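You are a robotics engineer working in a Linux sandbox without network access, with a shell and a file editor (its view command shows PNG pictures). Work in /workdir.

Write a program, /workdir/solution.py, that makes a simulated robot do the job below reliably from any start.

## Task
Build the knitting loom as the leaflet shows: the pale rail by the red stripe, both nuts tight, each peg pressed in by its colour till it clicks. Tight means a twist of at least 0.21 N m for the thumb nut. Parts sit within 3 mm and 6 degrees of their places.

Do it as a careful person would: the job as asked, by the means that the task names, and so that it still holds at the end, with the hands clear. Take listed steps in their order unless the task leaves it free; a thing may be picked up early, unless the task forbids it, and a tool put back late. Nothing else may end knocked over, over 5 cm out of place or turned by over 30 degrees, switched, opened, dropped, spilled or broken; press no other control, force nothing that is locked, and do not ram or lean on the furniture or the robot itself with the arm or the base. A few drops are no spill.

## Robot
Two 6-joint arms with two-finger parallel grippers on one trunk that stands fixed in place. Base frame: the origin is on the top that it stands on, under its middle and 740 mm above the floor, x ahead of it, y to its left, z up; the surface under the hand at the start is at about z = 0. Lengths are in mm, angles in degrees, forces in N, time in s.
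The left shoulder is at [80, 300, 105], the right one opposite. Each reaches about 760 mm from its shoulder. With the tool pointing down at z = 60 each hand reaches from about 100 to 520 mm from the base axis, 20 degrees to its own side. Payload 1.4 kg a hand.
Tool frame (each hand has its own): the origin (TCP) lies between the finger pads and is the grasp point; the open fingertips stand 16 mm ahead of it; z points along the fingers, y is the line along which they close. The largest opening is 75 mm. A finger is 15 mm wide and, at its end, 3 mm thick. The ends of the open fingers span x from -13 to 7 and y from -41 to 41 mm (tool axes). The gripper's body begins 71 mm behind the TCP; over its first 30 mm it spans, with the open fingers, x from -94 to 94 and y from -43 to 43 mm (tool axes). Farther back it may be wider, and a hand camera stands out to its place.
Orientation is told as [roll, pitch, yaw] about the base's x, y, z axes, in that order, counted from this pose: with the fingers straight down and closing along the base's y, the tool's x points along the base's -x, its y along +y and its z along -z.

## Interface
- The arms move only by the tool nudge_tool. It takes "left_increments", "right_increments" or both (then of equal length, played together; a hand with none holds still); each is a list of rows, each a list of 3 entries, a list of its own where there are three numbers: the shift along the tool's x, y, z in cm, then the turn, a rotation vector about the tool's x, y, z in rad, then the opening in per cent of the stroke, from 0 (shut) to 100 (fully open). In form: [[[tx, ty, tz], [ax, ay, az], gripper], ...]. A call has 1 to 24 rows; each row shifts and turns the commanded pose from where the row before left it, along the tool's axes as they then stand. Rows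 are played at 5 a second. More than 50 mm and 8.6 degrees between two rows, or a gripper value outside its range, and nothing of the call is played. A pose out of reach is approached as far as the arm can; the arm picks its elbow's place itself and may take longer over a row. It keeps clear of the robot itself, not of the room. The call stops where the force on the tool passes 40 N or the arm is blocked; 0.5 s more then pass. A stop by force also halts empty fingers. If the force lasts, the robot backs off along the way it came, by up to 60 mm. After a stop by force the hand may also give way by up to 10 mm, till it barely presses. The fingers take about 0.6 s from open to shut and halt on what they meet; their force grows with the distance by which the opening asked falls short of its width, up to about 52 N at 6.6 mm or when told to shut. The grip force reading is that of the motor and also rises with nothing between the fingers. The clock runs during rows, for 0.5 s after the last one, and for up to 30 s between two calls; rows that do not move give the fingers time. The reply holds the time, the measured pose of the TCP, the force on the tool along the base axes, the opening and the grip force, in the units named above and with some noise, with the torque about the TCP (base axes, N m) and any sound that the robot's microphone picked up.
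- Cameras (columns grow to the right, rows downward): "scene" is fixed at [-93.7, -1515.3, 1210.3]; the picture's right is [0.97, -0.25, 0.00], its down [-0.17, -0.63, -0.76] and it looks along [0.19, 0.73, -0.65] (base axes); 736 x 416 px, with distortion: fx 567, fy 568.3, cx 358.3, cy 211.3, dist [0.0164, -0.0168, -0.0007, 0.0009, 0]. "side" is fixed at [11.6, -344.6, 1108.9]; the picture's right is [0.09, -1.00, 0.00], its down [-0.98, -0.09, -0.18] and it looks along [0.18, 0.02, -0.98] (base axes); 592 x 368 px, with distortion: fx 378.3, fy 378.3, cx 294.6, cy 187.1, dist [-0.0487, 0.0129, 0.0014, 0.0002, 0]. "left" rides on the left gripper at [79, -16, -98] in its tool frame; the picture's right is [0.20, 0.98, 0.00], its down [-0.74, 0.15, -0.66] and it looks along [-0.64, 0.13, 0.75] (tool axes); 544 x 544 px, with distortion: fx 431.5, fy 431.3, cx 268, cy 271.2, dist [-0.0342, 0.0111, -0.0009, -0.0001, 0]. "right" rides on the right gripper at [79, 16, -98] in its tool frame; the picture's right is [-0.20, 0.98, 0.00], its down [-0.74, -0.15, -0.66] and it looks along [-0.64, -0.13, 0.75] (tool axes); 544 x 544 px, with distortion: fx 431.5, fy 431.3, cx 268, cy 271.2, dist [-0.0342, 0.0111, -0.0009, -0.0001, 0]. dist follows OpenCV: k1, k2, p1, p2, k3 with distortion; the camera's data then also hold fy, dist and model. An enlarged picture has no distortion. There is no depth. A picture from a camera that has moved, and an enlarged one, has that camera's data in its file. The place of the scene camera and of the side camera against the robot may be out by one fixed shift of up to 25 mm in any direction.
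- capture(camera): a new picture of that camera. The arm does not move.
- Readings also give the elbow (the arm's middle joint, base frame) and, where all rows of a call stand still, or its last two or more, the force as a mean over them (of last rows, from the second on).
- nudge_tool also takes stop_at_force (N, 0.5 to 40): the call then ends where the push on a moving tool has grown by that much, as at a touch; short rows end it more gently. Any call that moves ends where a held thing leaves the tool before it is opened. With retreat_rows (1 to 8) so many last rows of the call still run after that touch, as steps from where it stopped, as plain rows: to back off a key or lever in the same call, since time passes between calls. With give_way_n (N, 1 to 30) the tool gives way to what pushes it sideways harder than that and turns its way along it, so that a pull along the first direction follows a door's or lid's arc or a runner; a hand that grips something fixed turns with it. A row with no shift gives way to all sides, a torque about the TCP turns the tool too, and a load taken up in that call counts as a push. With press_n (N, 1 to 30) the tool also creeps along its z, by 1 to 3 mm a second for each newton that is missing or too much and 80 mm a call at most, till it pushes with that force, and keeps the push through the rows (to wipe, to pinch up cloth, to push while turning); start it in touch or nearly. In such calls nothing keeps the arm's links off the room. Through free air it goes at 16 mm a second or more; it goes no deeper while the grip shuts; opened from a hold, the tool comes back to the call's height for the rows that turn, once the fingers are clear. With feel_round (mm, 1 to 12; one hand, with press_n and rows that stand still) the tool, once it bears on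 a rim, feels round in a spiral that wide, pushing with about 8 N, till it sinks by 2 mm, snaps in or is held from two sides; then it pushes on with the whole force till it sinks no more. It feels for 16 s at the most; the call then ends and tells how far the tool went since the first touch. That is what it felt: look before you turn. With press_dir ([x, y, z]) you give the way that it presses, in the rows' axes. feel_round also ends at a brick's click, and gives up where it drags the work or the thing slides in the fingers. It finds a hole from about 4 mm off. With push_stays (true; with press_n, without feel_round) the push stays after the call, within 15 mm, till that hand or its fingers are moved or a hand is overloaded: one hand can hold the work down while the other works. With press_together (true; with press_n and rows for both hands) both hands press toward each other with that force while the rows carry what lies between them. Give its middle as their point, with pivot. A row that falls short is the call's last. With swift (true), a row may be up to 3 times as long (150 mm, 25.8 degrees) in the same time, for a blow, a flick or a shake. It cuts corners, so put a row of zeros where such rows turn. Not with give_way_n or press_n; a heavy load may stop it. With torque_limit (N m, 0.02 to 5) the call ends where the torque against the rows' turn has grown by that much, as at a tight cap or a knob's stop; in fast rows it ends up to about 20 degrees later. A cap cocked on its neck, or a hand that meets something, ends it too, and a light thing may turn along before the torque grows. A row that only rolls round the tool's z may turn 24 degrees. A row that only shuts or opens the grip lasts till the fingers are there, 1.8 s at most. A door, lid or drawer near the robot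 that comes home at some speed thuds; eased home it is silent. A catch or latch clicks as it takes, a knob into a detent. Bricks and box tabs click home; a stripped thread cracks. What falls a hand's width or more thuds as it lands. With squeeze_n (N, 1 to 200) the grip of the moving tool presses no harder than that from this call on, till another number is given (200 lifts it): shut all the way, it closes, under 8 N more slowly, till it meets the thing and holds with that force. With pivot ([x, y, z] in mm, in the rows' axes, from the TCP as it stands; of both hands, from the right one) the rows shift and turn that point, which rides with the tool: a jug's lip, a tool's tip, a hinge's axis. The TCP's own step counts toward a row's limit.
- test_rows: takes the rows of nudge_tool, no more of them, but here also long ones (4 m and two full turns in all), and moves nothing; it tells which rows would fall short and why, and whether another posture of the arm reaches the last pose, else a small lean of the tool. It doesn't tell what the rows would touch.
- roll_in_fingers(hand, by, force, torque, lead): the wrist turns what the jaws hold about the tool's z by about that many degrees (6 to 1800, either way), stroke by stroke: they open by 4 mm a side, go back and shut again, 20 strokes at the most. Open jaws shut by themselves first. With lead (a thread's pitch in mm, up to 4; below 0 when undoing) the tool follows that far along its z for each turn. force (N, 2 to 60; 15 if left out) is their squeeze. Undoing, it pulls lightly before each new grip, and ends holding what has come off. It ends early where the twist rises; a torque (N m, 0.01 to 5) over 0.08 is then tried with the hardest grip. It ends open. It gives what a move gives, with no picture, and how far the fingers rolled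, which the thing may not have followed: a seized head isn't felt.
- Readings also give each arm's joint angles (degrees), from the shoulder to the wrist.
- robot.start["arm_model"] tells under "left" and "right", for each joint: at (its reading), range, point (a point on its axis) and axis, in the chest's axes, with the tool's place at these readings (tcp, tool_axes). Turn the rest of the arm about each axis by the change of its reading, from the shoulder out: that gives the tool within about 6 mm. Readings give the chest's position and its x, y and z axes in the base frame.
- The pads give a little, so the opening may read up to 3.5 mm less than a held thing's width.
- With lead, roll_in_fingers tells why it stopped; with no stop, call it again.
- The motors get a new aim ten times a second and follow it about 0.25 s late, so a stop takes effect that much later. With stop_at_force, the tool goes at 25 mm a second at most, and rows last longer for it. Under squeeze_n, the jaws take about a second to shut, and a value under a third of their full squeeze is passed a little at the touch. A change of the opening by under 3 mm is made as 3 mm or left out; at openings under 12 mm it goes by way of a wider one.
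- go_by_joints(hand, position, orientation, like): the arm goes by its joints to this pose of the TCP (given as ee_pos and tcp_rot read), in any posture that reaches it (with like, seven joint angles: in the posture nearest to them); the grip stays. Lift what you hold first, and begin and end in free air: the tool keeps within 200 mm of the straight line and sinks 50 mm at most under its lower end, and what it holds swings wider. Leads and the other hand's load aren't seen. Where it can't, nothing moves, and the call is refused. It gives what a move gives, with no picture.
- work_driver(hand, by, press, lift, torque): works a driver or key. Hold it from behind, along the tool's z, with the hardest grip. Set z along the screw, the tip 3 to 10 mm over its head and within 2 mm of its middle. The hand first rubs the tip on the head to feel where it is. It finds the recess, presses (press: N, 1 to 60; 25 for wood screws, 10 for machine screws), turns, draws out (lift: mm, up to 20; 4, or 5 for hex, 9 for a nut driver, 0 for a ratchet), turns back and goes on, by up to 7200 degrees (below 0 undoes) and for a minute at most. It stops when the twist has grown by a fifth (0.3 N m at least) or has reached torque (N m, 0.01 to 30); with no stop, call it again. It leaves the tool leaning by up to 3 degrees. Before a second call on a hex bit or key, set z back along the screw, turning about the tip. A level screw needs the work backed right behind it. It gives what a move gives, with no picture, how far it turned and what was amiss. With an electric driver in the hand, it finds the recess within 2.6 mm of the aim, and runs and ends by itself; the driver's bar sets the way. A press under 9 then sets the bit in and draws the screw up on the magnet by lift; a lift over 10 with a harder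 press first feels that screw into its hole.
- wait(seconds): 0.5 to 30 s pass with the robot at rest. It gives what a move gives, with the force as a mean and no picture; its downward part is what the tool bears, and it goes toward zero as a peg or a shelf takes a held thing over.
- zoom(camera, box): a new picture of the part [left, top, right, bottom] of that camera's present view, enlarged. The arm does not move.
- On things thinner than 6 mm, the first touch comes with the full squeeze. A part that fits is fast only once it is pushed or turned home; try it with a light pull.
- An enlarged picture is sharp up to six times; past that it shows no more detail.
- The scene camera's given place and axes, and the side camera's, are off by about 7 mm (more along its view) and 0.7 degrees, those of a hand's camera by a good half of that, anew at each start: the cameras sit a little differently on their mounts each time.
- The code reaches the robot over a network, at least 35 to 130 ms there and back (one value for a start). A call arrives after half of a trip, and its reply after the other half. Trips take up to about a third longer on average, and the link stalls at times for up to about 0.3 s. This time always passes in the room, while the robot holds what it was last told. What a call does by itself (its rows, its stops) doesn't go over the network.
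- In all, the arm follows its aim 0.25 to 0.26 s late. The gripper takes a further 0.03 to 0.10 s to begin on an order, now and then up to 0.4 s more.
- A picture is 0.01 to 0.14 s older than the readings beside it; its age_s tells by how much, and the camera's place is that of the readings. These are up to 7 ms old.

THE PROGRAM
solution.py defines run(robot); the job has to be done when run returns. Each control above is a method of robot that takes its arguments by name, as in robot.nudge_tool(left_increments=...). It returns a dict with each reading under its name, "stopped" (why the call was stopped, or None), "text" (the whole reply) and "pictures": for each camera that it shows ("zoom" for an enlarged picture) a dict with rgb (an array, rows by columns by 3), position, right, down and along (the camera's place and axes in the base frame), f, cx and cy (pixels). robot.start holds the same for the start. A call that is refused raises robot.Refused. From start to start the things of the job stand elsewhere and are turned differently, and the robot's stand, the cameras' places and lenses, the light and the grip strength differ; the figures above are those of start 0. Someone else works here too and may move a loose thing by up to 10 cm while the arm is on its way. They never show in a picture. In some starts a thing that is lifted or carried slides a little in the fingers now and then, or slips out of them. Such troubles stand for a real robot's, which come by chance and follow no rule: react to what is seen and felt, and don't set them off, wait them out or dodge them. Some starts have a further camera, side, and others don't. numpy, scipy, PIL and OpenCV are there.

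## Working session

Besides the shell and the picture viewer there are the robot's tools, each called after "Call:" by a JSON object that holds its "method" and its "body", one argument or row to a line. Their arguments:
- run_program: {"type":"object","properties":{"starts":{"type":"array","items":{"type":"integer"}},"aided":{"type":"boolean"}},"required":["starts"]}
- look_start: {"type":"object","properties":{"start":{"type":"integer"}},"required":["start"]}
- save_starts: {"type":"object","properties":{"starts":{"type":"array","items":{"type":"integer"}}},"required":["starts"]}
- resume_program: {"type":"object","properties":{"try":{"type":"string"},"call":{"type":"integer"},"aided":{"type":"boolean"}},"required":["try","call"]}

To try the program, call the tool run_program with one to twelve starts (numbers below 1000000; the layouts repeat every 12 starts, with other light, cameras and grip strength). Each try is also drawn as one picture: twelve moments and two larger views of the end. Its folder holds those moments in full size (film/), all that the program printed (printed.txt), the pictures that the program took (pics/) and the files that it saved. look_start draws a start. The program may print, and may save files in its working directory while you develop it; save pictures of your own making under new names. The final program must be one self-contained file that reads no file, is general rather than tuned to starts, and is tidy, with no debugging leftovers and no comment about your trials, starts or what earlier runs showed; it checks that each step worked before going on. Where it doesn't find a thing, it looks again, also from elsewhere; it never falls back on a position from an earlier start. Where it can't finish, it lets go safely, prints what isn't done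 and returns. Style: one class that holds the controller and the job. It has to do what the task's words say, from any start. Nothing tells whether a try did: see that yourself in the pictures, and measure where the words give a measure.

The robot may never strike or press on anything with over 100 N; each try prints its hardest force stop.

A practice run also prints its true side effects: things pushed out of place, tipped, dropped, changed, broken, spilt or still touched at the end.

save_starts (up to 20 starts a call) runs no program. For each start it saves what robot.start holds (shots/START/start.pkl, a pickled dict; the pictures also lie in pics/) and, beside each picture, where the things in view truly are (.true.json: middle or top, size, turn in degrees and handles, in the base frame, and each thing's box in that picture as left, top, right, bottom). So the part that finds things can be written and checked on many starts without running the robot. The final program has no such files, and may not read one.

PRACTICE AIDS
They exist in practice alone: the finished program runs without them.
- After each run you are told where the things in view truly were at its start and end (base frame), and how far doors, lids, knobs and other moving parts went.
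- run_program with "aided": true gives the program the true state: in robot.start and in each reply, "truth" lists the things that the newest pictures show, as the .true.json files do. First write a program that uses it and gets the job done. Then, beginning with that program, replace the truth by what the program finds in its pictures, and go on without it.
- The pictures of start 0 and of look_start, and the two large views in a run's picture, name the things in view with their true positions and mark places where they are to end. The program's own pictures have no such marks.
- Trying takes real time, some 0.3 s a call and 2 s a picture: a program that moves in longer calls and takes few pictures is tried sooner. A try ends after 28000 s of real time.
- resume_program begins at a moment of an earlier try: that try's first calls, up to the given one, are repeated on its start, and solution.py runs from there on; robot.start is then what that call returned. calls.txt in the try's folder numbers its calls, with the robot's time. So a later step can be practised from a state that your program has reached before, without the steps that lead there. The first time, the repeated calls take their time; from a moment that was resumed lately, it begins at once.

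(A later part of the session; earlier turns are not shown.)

Call:
{"method": "resume_program", "body": {
  "try": "014_start6",
  "call": 184,
  "aided": true
}}

```text
start 6: the program ran to its end; ended at 416 s after 74 calls; force stops 0; side effects: kb clamp2 is still touched; picture: runs/015_start6/film.png
truly, at the start (base frame, mm): knitting loom stand middle [268.0, -250.0, 41.0], turned -94.0 degrees; pale rail middle [384.0, -166.0, 11.0], turned -86.0 degrees; dark rail middle [461.0, -297.0, 11.0], turned -88.0 degrees; clamp bar middle [279.0, -21.0, 7.0], turned -169.0 degrees; clamp bar middle [131.0, -123.0, 7.0], turned 13.0 degrees; orange loom peg middle [102.0, -454.0, 7.0], turned -142.0 degrees; teal loom peg middle [386.0, -486.0, 7.0], turned 88.0 degrees; orange loom peg middle [196.0, -484.0, 7.0], turned -167.0 degrees; teal loom peg middle [288.0, -592.0, 34.0], turned 90.0 degrees; orange loom peg middle [181.0, -683.0, 7.0], turned -121.0 degrees; teal loom peg middle [160.0, -520.0, 7.0], turned 95.0 degrees; orange loom peg middle [387.0, -375.0, 7.0], turned 108.0 degrees; teal loom peg middle [355.0, -743.0, 7.0], turned -73.0 degrees; orange loom peg middle [380.0, -589.0, 7.0], turned -63.0 degrees; teal loom peg middle [83.0, -592.0, 7.0], turned -65.0 degrees; thumb nut middle [130.0, 27.0, 8.0], turned 127.0 degrees
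truly, at the end (base frame, mm): knitting loom stand middle [268.0, -250.0, 41.0], turned -94.0 degrees; pale rail middle [240.0, -249.0, 45.0], turned -94.0 degrees; dark rail middle [296.0, -251.0, 45.0], turned 87.0 degrees; clamp bar middle [259.0, -379.0, 63.0], turned 87.0 degrees; clamp bar middle [275.0, -121.0, 63.0], turned -94.0 degrees; orange loom peg middle [102.0, -454.0, 7.0], turned -142.0 degrees; teal loom peg middle [386.0, -486.0, 7.0], turned 88.0 degrees; orange loom peg middle [196.0, -484.0, 7.0], turned -167.0 degrees; orange loom peg middle [181.0, -683.0, 7.0], turned -121.0 degrees; teal loom peg middle [160.0, -520.0, 7.0], turned 95.0 degrees; orange loom peg middle [387.0, -375.0, 7.0], turned 108.0 degrees; teal loom peg middle [355.0, -743.0, 7.0], turned -73.0 degrees; orange loom peg middle [380.0, -589.0, 7.0], turned -63.0 degrees; teal loom peg middle [83.0, -592.0, 7.0], turned -65.0 degrees; thumb nut middle [276.0, -120.0, 77.0], turned 48.0 degrees; thumb nut middle [283.0, 72.0, 8.0], turned -75.0 degrees
Traceback (most recent call last):
  File "solution.py", line 989, in run
    try: main(_Robot(robot))
         ~~~~^^^^^^^^^^^^^^^
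  File "solution.py", line 1044, in main
    Q=arc(a,100,z);L.play(Q,[-2*EZ]*len(Q),swift=True);st('turned')
                   ~~~~~~^^^^^^^^^^^^^^^^^^^^^^^^^^^^^
  File "solution.py", line 869, in play
    raise RuntimeError(self.reply["stopped"])
RuntimeError: stopped in row 10 (right hand): the held thing left the tool; the commanded pose is now the measured one
```

```bash
cd /workdir && cat runs/015*/notes.txt | cut -c1-230
```

```text
[186 t286] turned hand [-0.07 -0.72 76.2 ] dq6 3.55 T [0.25, -0.35, 0.07] [2.4, 0.3, -0.1] 28.2 51.9
[189 t290] nut True [-130.14   -0.53   77.78] [('knitting', [268.0, -250.0, 41.0], -94.0, 0), ('thumb nu', [276.0, -120.0, 85.0], -12.0, 0)]
[192 t297] turned hand [-0.22 -0.22 74.35] dq6 3.11 T [0.11, -0.1, 0.05] [2.8, -0.5, 3.0] 29.6 12.0
[195 t301] nut True [-130.25   -0.55   76.91] [('knitting', [268.0, -250.0, 41.0], -94.0, 0), ('thumb nu', [276.0, -120.0, 84.0], 151.0, 0)]
[198 t308] turned hand [-0.09  0.42 73.87] dq6 3.26 T [0.07, -0.18, 0.03] [1.8, 0.7, 5.0] 28.9 10.5
[201 t312] nut True [-130.31   -0.57   76.02] [('knitting', [268.0, -250.0, 41.0], -94.0, 0), ('thumb nu', [276.0, -120.0, 83.0], -45.0, 0)]
[204 t318] turned hand [-0.25 -0.08 73.1 ] dq6 3.24 T [0.11, -0.09, 0.01] [2.9, -0.5, 6.4] 29.6 11.1
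[207 t322] nut True [-130.26   -0.51   75.37] [('knitting', [268.0, -250.0, 41.0], -94.0, 0), ('thumb nu', [276.0, -120.0, 83.0], 116.0, 0)]
[210 t329] turned hand [-0.57 -0.3  71.88] dq6 2.91 T [0.13, -0.23, 0.02] [2.4, 0.8, 5.1] 28.9 9.0
[213 t333] nut True [-130.3    -0.48   74.66] [('knitting', [268.0, -250.0, 41.0], -94.0, 0), ('thumb nu', [276.0, -120.0, 82.0], -75.0, 0)]
[216 t340] turned hand [-0.81 -0.15 71.42] dq6 2.98 T [0.06, -0.15, 0.05] [2.8, -1.1, 6.2] 29.6 11.1
[219 t344] nut True [-130.27   -0.45   73.89] [('knitting', [268.0, -250.0, 41.0], -94.0, 0), ('thumb nu', [276.0, -120.0, 81.0], 91.0, 0)]
[222 t351] turned hand [-0.55 -0.29 71.16] dq6 3.1 T [0.06, -0.11, 0.05] [2.3, -0.1, 7.4] 28.9 10.7
[225 t354] nut True [-130.24   -0.41   73.31] [('knitting', [268.0, -250.0, 41.0], -94.0, 0), ('thumb nu', [276.0, -120.0, 81.0], -103.0, 0)]
[228 t361] turned hand [-0.35  0.08 70.08] dq6 2.85 T [0.07, -0.08, 0.09] [2.6, -0.6, 6.0] 29.6 11.2
[231 t365] nut True [-130.17   -0.37   72.69] [('knitting', [268.0, -250.0, 41.0], -94.0, 0), ('thumb nu', [276.0, -120.0, 80.0], 61.0, 0)]
[234 t372] turned hand [ 0.09  0.27 69.02] dq6 2.95 T [0.2, -0.28, 0.03] [2.4, -1.2, 5.7] 28.9 11.5
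[237 t376] nut True [-130.23   -0.4    71.79] [('knitting', [268.0, -250.0, 41.0], -94.0, 0), ('thumb nu', [276.0, -120.0, 79.0], -134.0, 0)]
[240 t383] turned hand [ 5.8   3.74 67.83] dq6 0.02 T [-0.12, -0.01, 0.11] [4.0, -1.7, 10.8] 28.6 8.2
[243 t387] nut True [-129.71   -0.31   70.73] [('knitting', [268.0, -250.0, 41.0], -94.0, 0), ('thumb nu', [276.0, -120.0, 79.0], 7.0, 0)]
[246 t394] turned hand [ 0.7   0.79 67.59] dq6 -0.09 T [-0.08, -0.03, 0.1] [3.7, -0.4, 8.5] 28.9 4.1
[249 t398] nut True [-129.72   -0.3    69.98] [('knitting', [268.0, -250.0, 41.0], -94.0, 0), ('thumb nu', [276.0, -120.0, 78.0], 176.0, 0)]
[252 t405] turned hand [ 3.66  1.19 67.42] dq6 1.84 T [-0.17, 0.08, 0.16] [3.9, -2.7, 13.0] 32.0 1.9
[255 t409] nut True [-130.34   -0.09   70.18] [('knitting', [268.0, -250.0, 41.0], -94.0, 0), ('thumb nu', [276.0, -120.0, 77.0], 51.0, 0)]
[258 t416] !! nudge_tool ['stopped in row 10 (right hand): the held thing left the tool; the commanded pose is now the measured one']
[258 t416] Traceback (most recent call last):
  File "solution.py", line 989, in run
    try: main(_Robot(robot))
         ~~~~^^^^^^^^^^^^^^^
  File "solution.py", line 1044, in main
    Q=arc(a,100,z);L.play(Q,[-2*EZ]*len(Q),swift=True);st('turned')
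                   ~~~~~~^^^^^^^^^^^^^^^^^^^^^^^^^^^^^
  File "solution.py", line 869, in play
    raise RuntimeError(self.reply["stopped"])
RuntimeError: stopped in row 10 (right hand): the held thing left the tool; the commanded pose is now the measured one

[258 t416] cpu 6.86
```

```bash
cd /workdir && ls && ls src dev runs && wc -l src/*.py dev/*.py && cat mk.sh && cat src/a_geo.py
```

```text
dev
mk.sh
mont.py
pics
runs
shots
solution.py
src
start0
truth.py
v
dev:
006_start14.fit
006_start14.pk
006_start2.fit
006_start2.pk
ana.py
ba1.py
ba2.py
ba3.py
ba4.py
base.py
col.py
dims.py
e1.py
e2.py
e3.py
e4.py
e5.py
e6.py
harness.py
off.py
t1.py
t2.py
t3.py
t4.py
t5.py
world0.pk
world1.pk
world10.pk
world11.pk
world26.pk
world3.pk
world4.pk
world5.pk
world6.pk
world7.pk
world8.pk
world9.pk
x0.py
x1.py
x2.py
x3.py
x4.py
x5.py

runs:
002_start0
003_start1
004_start1
004_start100
005_start2
006_start14
006_start2
007_start3
007_start7
008_start14
009_start0
009_start1
009_start10
009_start11
009_start26
009_start3
009_start4
009_start5
009_start6
009_start7
009_start8
009_start9
010_start3
010_start7
011_start6
011_start9
012_start6
012_start7
013_start6
013_start7
014_start3
014_start6
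015_start6

src:
a_geo.py
b_vis.py
c_est.py
d_mov.py
  341 src/a_geo.py
  292 src/b_vis.py
  181 src/c_est.py
  129 src/d_mov.py
   40 dev/ana.py
   14 dev/ba1.py
   90 dev/ba2.py
   10 dev/ba3.py
   43 dev/ba4.py
   75 dev/base.py
   14 dev/col.py
   22 dev/dims.py
   27 dev/e1.py
   24 dev/e2.py
   27 dev/e3.py
   27 dev/e4.py
   21 dev/e5.py
   22 dev/e6.py
   53 dev/harness.py
   26 dev/off.py
   21 dev/t1.py
   33 dev/t2.py
   15 dev/t3.py
   12 dev/t4.py
   36 dev/t5.py
   34 dev/x0.py
   36 dev/x1.py
   42 dev/x2.py
   19 dev/x3.py
   15 dev/x4.py
   15 dev/x5.py
 1756 total
#!/bin/bash
cd /workdir
python3 - "$@" <<'P'
import sys,glob
parts=[open(f).read().rstrip('\n') for f in sorted(glob.glob('src/*.py'))]
s=parts[0]
for p in parts[1:]: s+=('\n\n' if p.startswith(' ') else '\n\n\n')+p
s+='\n'
if len(sys.argv)>1: s+=open('dev/harness.py').read()+''.join(open(f'dev/{n}.py').read() for n in sys.argv[1:])
else: s=''.join(l for l in s.splitlines(True) if not l.rstrip().endswith('# DEV'))
compile(s,'solution.py','exec');open('solution.py','w').write(s)
P
"""Builds the knitting loom with the right arm, guided by that hand's camera.

Lengths are in mm, joint angles in degrees and poses are 4 x 4 matrices. The world frame has the
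table top at z = 0 and keeps the arm's foot where the arm model puts it.
"""
from functools import cache
from itertools import combinations, permutations, product
from types import SimpleNamespace as Record

import cv2
import numpy as np
from scipy.spatial import ConvexHull
from scipy.spatial.transform import Rotation

norm = np.linalg.norm
EX, EY, EZ = np.eye(3)
DOWN = np.diag([-1.0, 1.0, -1.0])


# ---------------------------------------------------------------- poses

def turn(vector):
    """The rotation matrix of a rotation vector in radians."""
    return cv2.Rodrigues(np.asarray(vector, float))[0]


def turn_about(axis, degrees):
    return turn(np.radians(degrees) * axis)


def turn_vector(matrix):
    return Rotation.from_matrix(matrix).as_rotvec()


def pose(rotation=np.eye(3), at=(0, 0, 0)):
    result = np.eye(4)
    result[:3, :3], result[:3, 3] = rotation, at
    return result


def frame_of(axes, at):
    return pose(Rotation.from_matrix(np.array(axes).T).as_matrix(), at)


def inverse(frame):
    return pose(frame[:3, :3].T, -frame[:3, :3].T @ frame[:3, 3])


def place(frame, points):
    return np.asarray(points, float) @ frame[:3, :3].T + frame[:3, 3]


def shifted(frame, by):
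    return pose(frame[:3, :3], frame[:3, 3] + by)


def twisted(frame, twist):
    """The frame shifted by twist[:3] and turned about its own origin by twist[3:]."""
    return pose(turn(twist[3:]) @ frame[:3, :3], frame[:3, 3] + twist[:3])


def twist_between(start, end):
    return np.r_[end[:3, 3] - start[:3, 3], turn_vector(end[:3, :3] @ start[:3, :3].T)]


def level(at, heading):
    """An upright frame with its x axis at this heading in degrees."""
    return pose(turn_about(EZ, heading), at)


def heading_of(vector):
    return np.degrees(np.arctan2(vector[1], vector[0]))


def wrapped(angle, period=360):
    return (angle + period / 2) % period - period / 2


def unit(vector):
    return vector / norm(vector, axis=-1, keepdims=True)


def spread(across, up, tilt, spin):
    """How unsure a pose is: each column is a twist of one standard deviation."""
    return np.diag([across, across, up, *np.radians([tilt, tilt, spin])])


def both(rotation):
    """A rotation applied to the two halves of a twist."""
    return np.kron(np.eye(2), rotation)


def lever(offset):
    """Carries a twist over to a point at this offset."""
    result = np.eye(6)
    result[:3, 3:] = np.cross(offset, np.eye(3))
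    return result


# ---------------------------------------------------------------- the arm

JOINTS, STROKE = [0, 1, 3, 4, 5, 6], 75
STIFFNESS = np.radians([80, 80, 80, 10, 10, 10])  # N m a degree
STICTION = np.array([0.3, -0.3, 0.3, -0.45, 0.5, 0.6])  # degrees, signed so that a wiggle barely moves the tool
DRAG = np.array([0.15, 0.2, 0.22, 0.55, 0.35, 0.8])  # degrees by which a moving joint trails its command
WIGGLE = (2.5, -2.2, 1.9, -1.6, 1.35, -1.1, 0.8, -0.5, 0)
MASSES = (1.2, 1.0, 0.45, 0.4, 0.6)  # kg, from the upper arm to the gripper


def arm_of(start):
    model = start["arm_model"]["right"]
    chest = pose(np.array(start["chest axes"]).T, start["chest position"])
    return Record(at=np.array(model["at"])[JOINTS], limits=np.array(model["range"])[JOINTS].T,
                  points=place(chest, model["point"])[JOINTS],
                  axes=unit(np.array(model["axis"])[JOINTS]) @ chest[:3, :3].T,
                  tool=chest @ frame_of(model["tool_axes"], model["tcp"]))


def tool_of(reply):
    return pose(Rotation.from_euler("xyz", reply["right_tcp_rot"], degrees=True).as_matrix() @ DOWN,
                reply["right_ee_pos"])


def posture(arm, joints):
    """The tool's pose, its twist for a degree of each joint, and the places and axes of the joints."""
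    moved, points, axes = np.eye(4), np.zeros((6, 3)), np.zeros((6, 3))
    for number, (point, axis, angle) in enumerate(zip(arm.points, arm.axes, joints - arm.at)):
        points[number], axes[number], rotation = place(moved, point), moved[:3, :3] @ axis, turn_about(axis, angle)
        moved = moved @ pose(rotation, point - rotation @ point)
    tool = moved @ arm.tool
    return Record(tool=tool, points=points, axes=axes,
                  rates=np.radians(np.c_[np.cross(axes, tool[:3, 3] - points), axes].T))


def polar(arm, bearing, reach, height, lean=0, roll=0, side=0):
    """A tool pose by its bearing and reach from the arm's foot, leaning outward and sideways."""
    swing = turn_about(EZ, bearing)
    return pose(swing @ turn_about(EY, -lean) @ turn_about(EX, side) @ turn_about(EZ, roll) @ DOWN,
                (*arm.points[0, :2], 0) + swing @ (reach, 0, height))


def weight_on_joints(state):
    """The torque of the arm's own weight about each joint, in N m."""
    middles = [*(state.points[1:4] + state.points[2:5]) / 2, state.points[5], place(state.tool, (-44, 0, -90))]
    return np.array([sum(np.cross(middles[link] - state.points[joint], -0.0098 * MASSES[link] * EZ)
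                         for link in range(max(joint - 1, 0), 5)) @ state.axes[joint] for joint in range(6)])


def joints_at(arm, tool, near=None):
    """The joint angles for a tool pose, whatever their limits, or None where the arm is too short."""
    joints = np.array([heading_of(tool[:3, 3] - arm.points[0]), 20, 85, 65, 90, 0]) if near is None else near
    scale = np.repeat([1, 200], 3)
    for _ in range(25):
        state = posture(arm, joints)
        miss, rates = scale * twist_between(state.tool, tool), scale[:, None] * state.rates
        if norm(miss) < 0.01:
            return joints
        step = np.linalg.solve(rates.T @ rates + 0.005 * np.eye(6), rates.T @ miss)
        joints = joints + step * min(1, 35 / abs(step).max())
    return None


# ---------------------------------------------------------------- the kit and the hand

PLATE_TOP, BLOCK_TOP, PIN_TOP, STUD_TOP = 8, 34, 64, 82
PIN_X, PIN_Y = 130, 28
PEG_LENGTH, PEG_SPIGOT, PEG_HEAD = 56, 12, 51
PEG_PLACES = (-80, -40, 0, 40, 80)
PEGS, RAILS = ("orange", "teal"), ("pale", "dark")
HEIGHT = {"pale": 22, "dark": 22, "bar": 14, "nut": 15, "holder": 18}
WEIGHT = {"pale": 1.0, "dark": 1.0, "bar": 1.0}  # N
HOLES = {"pale": [(x, 0) for x in (-PIN_X, *PEG_PLACES, PIN_X)],
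         "dark": [(x, 0) for x in (-PIN_X, *PEG_PLACES, PIN_X)],
         "bar": [(-PIN_Y, 0), (0, 0), (PIN_Y, 0)],
         "nut": [(0, 0)],
         "holder": list(product((-84, -42, 0, 42, 84), (-22.5, 22.5)))}
COUNT = {"stand": 1, "holder": 1, "pale": 1, "dark": 1, "bar": 2, "nut": 2, "orange": 5, "teal": 5}


def solid(points, stuff, traced=True):
    """A convex piece of a thing; the outline of a traced one is looked for in pictures."""
    points = np.array(list(points), float)
    middle = (points.min(0) + points.max(0)) / 2
    planes = np.unique(ConvexHull(points).equations.round(6), axis=0)
    return Record(points=points, planes=planes, stuff=stuff, traced=traced, middle=middle,
                  half=np.ptp(points, axis=0) / 2, radius=norm(points - middle, axis=1).max())


def box(xs, ys, zs, stuff, traced=True, rounding=0.0):
    corners = np.array(list(product(xs, ys, zs)), float)
    if rounding:
        corners -= rounding * np.sign(corners - corners.mean(0))
        ball = unit(np.array([d for d in product((-2.0, -1, 0, 1, 2), repeat=3) if any(d)]))
        corners = (corners[:, None] + rounding * ball).reshape(-1, 3)
        corners = corners[ConvexHull(corners).vertices]
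    return solid(corners, stuff, traced)


def lathe(profile, stuff, x=0.0, y=0.0, sides=32, traced=True):
    """A turned piece round an upright axis, from pairs of height and radius."""
    angles = np.linspace(0, 2 * np.pi, sides, endpoint=False)
    return solid([(x + r * np.cos(a), y + r * np.sin(a), z) for z, r in profile for a in angles], stuff, traced)


def drilled(kind, length, width, stuff, bore):
    """A slab with holes. Of a grey or white one, only the top stands out against the table."""
    xs, ys, top = (-length / 2, length / 2), (-width / 2, width / 2), HEIGHT[kind]
    pieces = [box(xs, ys, (0, top), stuff)] if kind in RAILS else [
        box(xs, ys, (0, top - 0.1), "flank", traced=False), box(xs, ys, (top - 0.1, top), stuff)]
    lining = "bore" if stuff == "steel" else "hole"
    return pieces + [lathe([(top, bore), (top + 0.02, bore)], lining, x, y) for x, y in HOLES[kind]]


def stand_shape():
    pieces = [box((-160, 160), (-60, 60), (0, PLATE_TOP), "black", rounding=2.6),
              box((-100, 100), (-56.1, -44), (PLATE_TOP, PLATE_TOP + 0.3), "red")]
    for x in (-PIN_X, PIN_X):
        pieces.append(box((x - 20, x + 20), (-48, 48), (PLATE_TOP, BLOCK_TOP), "pale", rounding=1.6))
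        for y, top, tip in ((-PIN_Y, PIN_TOP, 2.8), (0, STUD_TOP, 3.5), (PIN_Y, PIN_TOP, 2.8)):
            pieces.append(lathe([(BLOCK_TOP, 3.9), (top - 2, 3.9), (top, tip)], "steel", x, y))
    return pieces


def peg_shape(colour):
    return [lathe([(0, 2.8), (2, 3.97), (PEG_SPIGOT, 3.97)], colour), lathe([(11.8, 6.17), (45.6, 6.17)], colour),
            lathe([(45.6, 6.17), (49, 7.94), (52.9, 7.94), (PEG_LENGTH, 4.8)], colour)]


def hand_shape(opening):
    """The fingers and their slides in the tool frame."""
    tip = [(6.5, 16, 0, 1.9), (-5, 16, 0, 1.9), (7, -14, 0, 7.5), (-30, -14, 0, 7.5)]
    root = tip[2:] + [(7, -54, 2, 24), (7, -66, 2, 24), (-90, -52, 4, 24), (-90, -66, 4, 24)]
    pieces = [solid([(x, side * (opening / 2 + y), z) for x, z, *ys in outline for y in ys], "finger", outline is tip)
              for side in (-1, 1) for outline in (tip, root)]
    half = max(43, opening / 2 + 23)
    return pieces + [box((-94, 8), (-half, half), (-88, -61), "finger", traced=False)]


SHAPES = {"stand": stand_shape(),
          "holder": drilled("holder", 210, 90, "white", 4.5),
          "pale": drilled("pale", 300, 26, "pale", 4.22),
          "dark": drilled("dark", 300, 26, "dark", 4.22),
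          "bar": drilled("bar", 88, 26, "steel", 4.55),
          "nut": [lathe([(4.5, 14.67), (15, 14.67)], "brass"), lathe([(0, 8), (4.5, 8)], "collar", traced=False),
                  lathe([(15, 4.35), (15.02, 4.35)], "bore")],
          "orange": peg_shape("orange"),
          "teal": peg_shape("teal")}


def thing(kind, frame, shape=None):
    return Record(kind=kind, pose=frame, shape=SHAPES[kind] if shape is None else shape)


def lying_peg(middle, heading, floor=0.0):
    """The pose of a peg that rests on its head and shoulder, with the head toward this heading."""
    rotation = turn_about(EZ, heading) @ turn_about(EY, 87)
    return pose(rotation, np.r_[middle[:2], floor + 6.85] - rotation[:, 2] * PEG_LENGTH / 2)


def middle_of(item):
    return place(item.pose, EZ * (PEG_LENGTH if item.kind in PEGS else HEIGHT.get(item.kind, 0)) / 2)


def distance(one, other):
    return norm(middle_of(one) - middle_of(other))


def resting(kind, frame):
    """The nearest pose in which the thing lies on the table."""
    if kind in PEGS:
        return lying_peg(middle_of(thing(kind, frame)), heading_of(frame[:3, 2]))
    return level((*frame[:2, 3], 0), heading_of(frame[:3, 0]))


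def first_hits(eye, rays, things):
    """For each ray: the depth and the stuff of the first piece that it meets, and that thing's number."""
    depth, owner = np.full(len(rays), np.inf), np.full(len(rays), -1)
    stuff = np.full(len(rays), "table", object)
    for number, item in enumerate(things):
        start, ways = place(inverse(item.pose), eye), rays @ item.pose[:3, :3]
        directions = unit(ways)
        for piece in item.shape:
            offset = piece.middle - start
            near = np.flatnonzero(offset @ offset - (directions @ offset) ** 2 < piece.radius ** 2)
            if not len(near):
                continue
            rate = ways[near] @ piece.planes[:, :3].T + 1e-12
            reach = -(piece.planes[:, :3] @ start + piece.planes[:, 3]) / rate
            enter = np.where(rate < 0, reach, 0).max(1)
            hit = (enter < np.where(rate > 0, reach, np.inf).min(1)) & (enter < depth[near])
            depth[near[hit]], stuff[near[hit]], owner[near[hit]] = enter[hit], piece.stuff, number
    return depth, stuff, owner




def fixtures_of(start):
    """The robot's own parts that stand on the table: its mast, both feet and the resting left hand."""
    feet = [start["arm_model"][side]["point"][0][:2] for side in ("left", "right")]
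    x, y, z = start["left_ee_pos"]
    pieces = [lathe([(0, 48), (30, 48)], "robot"), lathe([(0, 36), (400, 36)], "robot"),
              lathe([(z - 20, 45), (z + 60, 115), (z + 280, 115)], "robot", x, y)]
    for x, y in feet:
        pieces += [lathe([(0, 55), (145, 55)], "robot", x, y), box((x - 37, x + 37), (y - 100, y + 100), (0, 8), "robot")]
    return thing("robot", np.eye(4), pieces)


def skin_of(shape, spacing):
    """Points along all edges of a shape's pieces, at about this spacing."""
    points = []
    for piece in shape:
        for a, b in {tuple(sorted(pair)) for face in ConvexHull(piece.points).simplices for pair in combinations(face, 2)}:
            points.append(np.linspace(piece.points[a], piece.points[b], 2 + int(norm(piece.points[a] - piece.points[b]) / spacing)))
    points = np.vstack(points)
    return points[np.unique(np.rint(points / (0.6 * spacing)), axis=0, return_index=True)[1]]


@cache
def hand_skin(opening):
    """Points on the fingers, the gripper's body and its camera, in the tool frame."""
    fingers = hand_shape(opening)
    body = [box((70, 105), (-8, 42), (-135, -88), "robot"), box((0, 70), (-20, 30), (-135, -100), "robot"),
            lathe([(-200, 35), (-88, 35)], "robot", -44, sides=12)]
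    return np.vstack([skin_of(fingers[0:4:2], 3), skin_of([fingers[1], *fingers[3:], *body], 10)])


@cache
def thing_skin(kind):
    return skin_of(SHAPES[kind], 6)


def clearance(points, things, enough=30.0):
    """The least gap between these points and the things, counted up to enough."""
    for item in things:
        local = place(inverse(item.pose), points)
        for piece in item.shape:
            if piece.stuff not in ("hole", "bore"):
                near = local[(abs(local - piece.middle) < piece.half + max(enough, 0)).all(1)]
                if len(near):
                    enough = min(enough, (near @ piece.planes[:, :3].T + piece.planes[:, 3]).max(1).min())
    return enough
```

```bash
cd /workdir && cat src/b_vis.py
```

```text
# ---------------------------------------------------------------- pictures

SWELL = 0.3  # pixels
COLOURS = {"red": ((-12, 10), (0.22, 2), (0.2, 2)),
           "orange": ((10, 31), (0.36, 2), (0.27, 2)),
           "dark": ((12, 30), (0.2, 0.66), (0.02, 0.28)),
           "pale": ((29, 85), (0.15, 0.6), (0.08, 2)),
           "brass": ((31, 62), (0.52, 2), (0.1, 2)),
           "teal": ((135, 200), (0.16, 2), (0.05, 2))}


def grey_of(rgb):
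    """The colour cast of a picture, from its pixels of bare table."""
    pixels = cv2.blur(rgb[:200], (3, 3)).reshape(-1, 3)[::7].astype(float)
    top = pixels.max(1)
    pixels = pixels[(np.ptp(pixels, axis=1) < 0.27 * top) & (top > 60) & (top < 235)]
    return np.median(pixels / pixels.mean(1, keepdims=True), axis=0) if len(pixels) > 100 else np.ones(3)


def developed(picture, grey):
    """A picture without lens distortion and colour cast."""
    f, centre, rgb = picture["f"], np.array([picture["cx"], picture["cy"]]), picture["rgb"]
    ideal = np.array([[f, 0, centre[0]], [0, f, centre[1]], [0, 0, 1]])
    lens = ideal.copy()
    lens[1, 1] = picture.get("fy", f)
    maps = cv2.initUndistortRectifyMap(lens, np.array(picture.get("dist", np.zeros(5)), float), None, ideal,
                                       rgb.shape[1::-1], cv2.CV_32FC1)
    smooth = cv2.GaussianBlur((rgb / (255 * grey)).astype(np.float32), (0, 0), 0.6)
    return Record(rgb=cv2.remap(smooth, *maps, cv2.INTER_CUBIC, borderMode=cv2.BORDER_REPLICATE), f=f, centre=centre)


def likeness(colours, stuff):
    """How much each colour of a two-dimensional array looks like this stuff, from 0 to 1."""
    hue, saturation, value = cv2.split(cv2.cvtColor(np.maximum(colours, 1e-3), cv2.COLOR_RGB2HSV))
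    result = 1.0
    for measure, (low, high), soft in zip((wrapped(hue - 90) + 90, saturation, saturation * value),
                                          COLOURS[stuff], (6, 0.1, 0.06)):
        result = np.minimum(result, np.clip(0.5 + np.minimum(measure - low, high - measure) / soft, 0, 1))
    return result


def project(view, points):
    local = place(inverse(view.camera), points)
    return view.centre + view.f * local[..., :2] / np.maximum(local[..., 2:], 1)


def rays_through(view, pixels):
    return np.c_[(pixels - view.centre) / view.f, np.ones(len(pixels))] @ view.camera[:3, :3].T


def at_height(view, pixels, height):
    """Where the rays through these pixels meet a level plane."""
    eye, rays = view.camera[:3, 3], rays_through(view, pixels)
    return eye + rays * ((height - eye[2]) / np.minimum(rays[:, 2:], -1e-3))


def in_picture(view, pixels, margin=4):
    return ((pixels > margin) & (pixels < np.array(view.rgb.shape[1::-1]) - 1 - margin)).all(-1)


def colours_at(view, pixels):
    return cv2.remap(view.rgb, pixels.astype(np.float32), None, cv2.INTER_LINEAR, borderMode=cv2.BORDER_REPLICATE)


def rim_of(view, corners, spacing):
    """Evenly spaced points on the outline of a convex piece, and their outward normals in the picture."""
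    pixels = project(view, corners)
    ring = cv2.convexHull(pixels.astype(np.float32), returnPoints=False)[:, 0]
    ring = np.r_[ring, ring[0]]
    sides = np.diff(pixels[ring], axis=0)
    run = np.r_[0, np.cumsum(norm(sides, axis=1) + 1e-9)]
    count = int(np.clip(run[-1] / spacing, 10, 600))
    steps = np.interp((np.arange(count) + 0.5) / count * run[-1], run, np.arange(len(run)))
    side, part = steps.astype(int), steps[:, None] % 1
    return corners[ring[side]] * (1 - part) + corners[ring[side + 1]] * part, unit(sides[side][:, ::-1] * (1, -1))


def outline(view, item, others):
    """The points of a thing's outline that should show in a view, with their normals and stuff."""
    points, normals, stuff = [np.zeros((0, 3))], [np.zeros((0, 2))], []
    for piece in item.shape:
        corners = place(item.pose, piece.points)
        ahead = place(inverse(view.camera), corners)[:, 2]
        if piece.traced and ahead.min() < 30 < ahead.max() and len(corners) == 8:
            cuts = [corners[a] + (corners[b] - corners[a]) * (30 - ahead[a]) / (ahead[b] - ahead[a])
                    for a, b in product(np.flatnonzero(ahead < 30), np.flatnonzero(ahead > 30))]
            corners = np.vstack([corners[ahead > 30], cuts])
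        elif not piece.traced or ahead.min() < 5:
            continue
        rim, outward = rim_of(view, corners, 2.5 if piece.radius < 40 else 6)
        points.append(rim)
        normals.append(outward)
        stuff += [piece.stuff] * len(rim)
    points, normals, stuff = np.vstack(points), np.vstack(normals), np.array(stuff, object)
    keep = in_picture(view, project(view, points))
    points, normals, stuff = points[keep], normals[keep], stuff[keep]
    pixels, depth = project(view, points), place(inverse(view.camera), points)[:, 2]
    rays = rays_through(view, np.vstack([pixels - 1.2 * normals, pixels + 2.5 * normals]))
    far, met, owner = (np.split(a, 2) for a in first_hits(view.camera[:3, 3], rays, [item, *others]))
    keep = ((owner[0] == 0) & (met[0] == stuff) & (met[1] != stuff) & (far[0] > depth - 8)
            & (far[1] > depth - np.where(owner[1] == 0, 6, 3)))
    return points[keep], normals[keep], stuff[keep]


def edge_strength(view, pixels, normals, stuff, reach):
    """Along each normal, in half pixels: the colour change, and how much it looks like this stuff's edge."""
    offsets = np.arange(-reach - 2.5, reach + 2.6, 0.5)
    colours = colours_at(view, pixels[:, None] + offsets[:, None] * normals[:, None])
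    tones = np.sqrt(np.maximum(colours, 0))
    change = norm(tones[:, 6:-4] - tones[:, 4:-6], axis=2)
    brighter = (tones[:, 8:-2] - tones[:, 2:-8]).mean(2)
    gate = np.ones_like(change)
    for name in set(stuff):
        rows = stuff == name
        if name in COLOURS:
            like = likeness(colours[rows], name)
            inside = like[:, 1:-9]
            if name in ("brass", "pale"):
                inside = np.maximum(inside, (colours[rows, 1:-9, 1] > 0.85) & (brighter[rows] < 0))
            gate[rows] = inside * (1 - 0.9 * like[:, 10:])
        elif name not in ("steel", "bore"):
            gate[rows] = (brighter[rows] < 0) == (name == "white")
    return offsets[5:-5], change, gate * change ** 2 / (change ** 2 + 0.035 ** 2)


def edge_rates(view, points, normals, origin):
    """How far each outline point moves along its normal, in pixels, for a twist about origin."""
    local = place(inverse(view.camera), points)
    rate = np.c_[normals, -(normals * local[:, :2]).sum(1) / local[:, 2]] * view.f / local[:, 2:]
    rate = rate @ view.camera[:3, :3].T
    return np.c_[rate, np.cross(points - origin, rate)]


def search_pose(view, item, others, doubt):
    """Tries many poses at once and gives the best step, in standard deviations of the doubt."""
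    points, normals, stuff = outline(view, item, others)
    if len(points) < 12:
        return np.zeros(6)
    rates = edge_rates(view, points, normals, item.pose[:3, 3]) @ doubt
    reach = int(np.clip(3 * norm(rates, axis=1).max(), 4, 60))
    strength = edge_strength(view, project(view, points), normals, stuff, reach)[2]
    dice, rows = np.random.default_rng(0), np.arange(len(points))
    steps = np.vstack([np.zeros(6), 1.2 * dice.normal(size=(500, 6))])
    for blur in np.geomspace(max(reach / 3, 2), 1.5, 5):
        wide = cv2.GaussianBlur(cv2.dilate(strength, np.ones((1, int(blur) | 1))), (0, 1), blur)
        columns = np.clip(np.rint(2 * (steps @ rates.T + reach)).astype(int), 0, 4 * reach)
        score = wide[rows, columns].mean(1) - 0.002 * (steps ** 2).sum(1)
        best = steps[np.argsort(-score)[:25]]
        steps = np.vstack([best, best[dice.integers(8, size=300)]
                           + dice.normal(size=(300, 25)) @ (best - best.mean(0)) / 7])
    return steps[0]


def fit(view, item, others, doubt):
    """Moves a thing's outline onto the edges in a view; blur may swell the whole outline a little.

    Gives the pose, what the edges tell about it (an information matrix and their pull), how many
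    outline points should show and the share of them that lie on an edge.
    """
    trial = thing(item.kind, item.pose, item.shape)
    step = np.r_[search_pose(view, trial, others, doubt), 0]
    for reach, tolerance in ((5, 1.5), (3, 0.8), (3, 0.6)):
        trial.pose = twisted(item.pose, doubt @ step[:6])
        points, normals, stuff = outline(view, trial, others)
        if len(points) < 12:
            return Record(pose=item.pose, count=0, share=0.0)
        offsets, change, strength = edge_strength(view, project(view, points), normals, stuff, reach)
        peaks = (change >= np.roll(change, 1, 1)) & (change >= np.roll(change, -1, 1))
        rows, peak = np.arange(len(points)), (strength * peaks * change ** 0.3 / (1 + (offsets / reach) ** 2)).argmax(1)
        mass = np.maximum(change - 0.6 * change[rows, peak, None], 0) * (abs(offsets - offsets[peak, None]) < 1.6) + 1e-9
        gaps, found = mass @ offsets / mass.sum(1), (strength * peaks)[rows, peak] > 0.25
        rates = edge_rates(view, points, normals, trial.pose[:3, 3])
        scaled, before = np.c_[rates @ doubt, np.full(len(points), SWELL)], np.r_[step[:6], 0]
        for _ in range(4):
            misses = gaps - scaled @ (step - before)
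            weights = found / (1 + (misses / tolerance) ** 2) ** 2 / (0.6 + len(points) / 300)
            step = step + np.linalg.solve(scaled.T * weights @ scaled + np.eye(7), scaled.T @ (weights * misses) - step)
    misses, shared = gaps - scaled @ (step - before), rates.T @ weights
    good = found & (abs(misses) < 1 + 0.2 * view.f / norm(points - view.camera[:3, 3], axis=1))
    return Record(pose=twisted(item.pose, doubt @ step[:6]), pull=rates.T @ (weights * misses),
                  information=rates.T * weights @ rates - np.outer(shared, shared) / (weights.sum() + SWELL ** -2),
                  points=points, good=good, stuff=stuff, misses=misses, normals=normals, swell=step[6] * SWELL, found=found,  # DEV
                  count=len(points), share=good.mean())


def holes_in(view):
    """The rims of dark oval spots, as arrays of pixels."""
    red, rims = cv2.GaussianBlur(view.rgb[..., 0], (0, 0), 0.7), []
    for size, darkness in product((17, 41), (0.8, 0.62)):
        dark = red < darkness * cv2.morphologyEx(red, cv2.MORPH_CLOSE, np.ones((size, size)))
        for contour in cv2.findContours(dark.astype(np.uint8), cv2.RETR_LIST, cv2.CHAIN_APPROX_NONE)[0]:
            if not 12 <= len(contour) <= 150 or cv2.contourArea(contour, True) > 0:
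                continue
            middle, axes, angle = cv2.fitEllipse(contour)
            oval = abs(cv2.contourArea(contour) / (np.pi / 4 * axes[0] * axes[1] + 1e-6) - 1) < 0.08
            if oval and axes[0] > 2.5 and all(norm(rim.mean(0) - middle) > 5 for rim in rims):
                around = np.linspace(0, 2 * np.pi, 16, endpoint=False)
                rim = np.c_[np.cos(around), np.sin(around)] * (np.array(axes) + 1) / 2
                rims.append(middle + rim @ turn_about(EZ, angle)[:2, :2].T)
    return rims


def patches_of(view, stuff, height, least):
    """Patches of this stuff with at least that area in square mm, as points on a level plane."""
    mask = cv2.morphologyEx((likeness(view.rgb, stuff) > 0.5).astype(np.uint8), cv2.MORPH_OPEN, np.ones((3, 3)))
    count, labels, stats, _ = cv2.connectedComponentsWithStats(mask)
    for label in range(1, count):
        if stats[label, cv2.CC_STAT_AREA] >= 60:
            points = at_height(view, np.argwhere(labels == label)[:, ::-1], height)
            distance = norm(points.mean(0) - view.camera[:3, 3])
            if distance < 600 and len(points) * (distance / view.f) ** 2 > least:
                yield points[::1 + len(points) // 1500]


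def stand_guesses(view):
    """Poses of the stand that agree with a red stripe in the view."""
    for points in patches_of(view, "red", PLATE_TOP, 600):
        middle = points.mean(0)
        along = np.linalg.svd(points - middle, full_matrices=False)[2][0]
        run = (points - middle) @ along
        for way, slide in product((along, -along), (run.max() - 100, run.min() + 100)):
            yield level(middle + slide * along + 50 * np.cross(EZ, way) - PLATE_TOP * EZ, heading_of(way))


def peg_guesses(view, colour, floor):
    """Poses of lying pegs that agree with the patches of their colour."""
    for points in patches_of(view, colour, floor + 7, 120):
        for _ in range(3):
            if len(points) < 40:
                break
            lanes = []
            for heading in range(0, 180, 6):
                across = points @ turn_about(EZ, heading)[:, 1]
                lanes += [(abs(across - offset) < 6.5, heading) for offset in np.arange(across.min(), across.max(), 2)]
            inside = max(lanes, key=lambda lane: lane[0].sum())[0]
            middle = points[inside].mean(0)
            along, across = np.linalg.svd(points[inside] - middle, full_matrices=False)[2][:2]
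            run = (points[inside] - middle) @ along
            ends = (run.max() - 30, run.min() + 30)
            for way, slide in product((along, -along), ends if abs(ends[0] - ends[1]) > 8 else [np.mean(ends)]):
                yield lying_peg(middle + slide * along, heading_of(way), floor)
            points = points[abs((points - middle) @ across) > 11]


def drilled_guesses(view, kind, floor):
    """Poses of a rail, bar, nut or the holder that put its holes on holes in the view."""
    spots = []
    for rim in view.holes:
        points = at_height(view, rim, floor + HEIGHT[kind])
        radii = norm(points - points.mean(0), axis=1)
        around = colours_at(view, (rim.mean(0) + 1.7 * (rim - rim.mean(0)))[None])
        wood = {name: likeness(around, name).mean() for name in RAILS}
        suits = wood[kind] > 0.3 if kind in RAILS else kind == "nut" or max(wood.values()) < 0.8
        if suits and 3 < radii.min() and radii.max() < 7 and norm(points[0] - view.camera[:3, 3]) < 560:
            spots.append(points.mean(0) - HEIGHT[kind] * EZ)
    if kind == "nut":
        return [level(spot, 0) for spot in spots]
    model, guesses = np.array([(x, y, 0.0) for x, y in HOLES[kind]]), []
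    for (a, b), (c, d) in product(combinations(spots, 2), permutations(model, 2)):
        if norm(d - c) < 100 and abs(norm(b - a) / norm(d - c) - 1) < 0.06:
            guess = level((a + b) / 2, heading_of(b - a) - heading_of(d - c)) @ pose(at=-(c + d) / 2)
            gaps = norm(place(guess, model)[:, None] - np.array(spots), axis=2).min(1)
            guesses.append((np.maximum(1 - (gaps / 6) ** 2, 0).sum(), guess))
    kept = []
    for votes, guess in sorted(guesses, key=lambda entry: -entry[0]):
        rivals = [(more, norm(other[:3, 3] - guess[:3, 3])) for more, other in kept]
        if not any(gap < 10 or (gap < SHAPES[kind][0].radius and more > votes + 0.8) for more, gap in rivals):
            kept.append((votes, guess))
    return [guess for _, guess in kept[:12]]


def detect(view, kind, others, doubt, floor=0.0):
    """The fits of all things of this kind that show clearly in a view and rest on this floor."""
    if kind == "stand":
        guesses = stand_guesses(view)
    elif kind in PEGS:
        guesses = peg_guesses(view, kind, floor)
    else:
        guesses = drilled_guesses(view, kind, floor)
    fits = [fit(view, thing(kind, guess), others, doubt) for guess in guesses]
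    fits = sorted((f for f in fits if f.count >= 40 and f.share > 0.65), key=lambda f: f.count * (0.6 - f.share))
    room, found = 12 if kind in PEGS else SHAPES[kind][0].radius, []
    while fits:
        best = fits.pop(0)
        gaps = [norm(middle_of(thing(kind, f.pose)) - middle_of(thing(kind, best.pose))) for f in fits]
        if not any(12 < gap < room and f.count * (f.share - 0.6) > 0.93 * best.count * (best.share - 0.6)
                   for f, gap in zip(fits, gaps)):
            found.append(best)
        fits = [f for f, gap in zip(fits, gaps) if gap > room]
    return found
```

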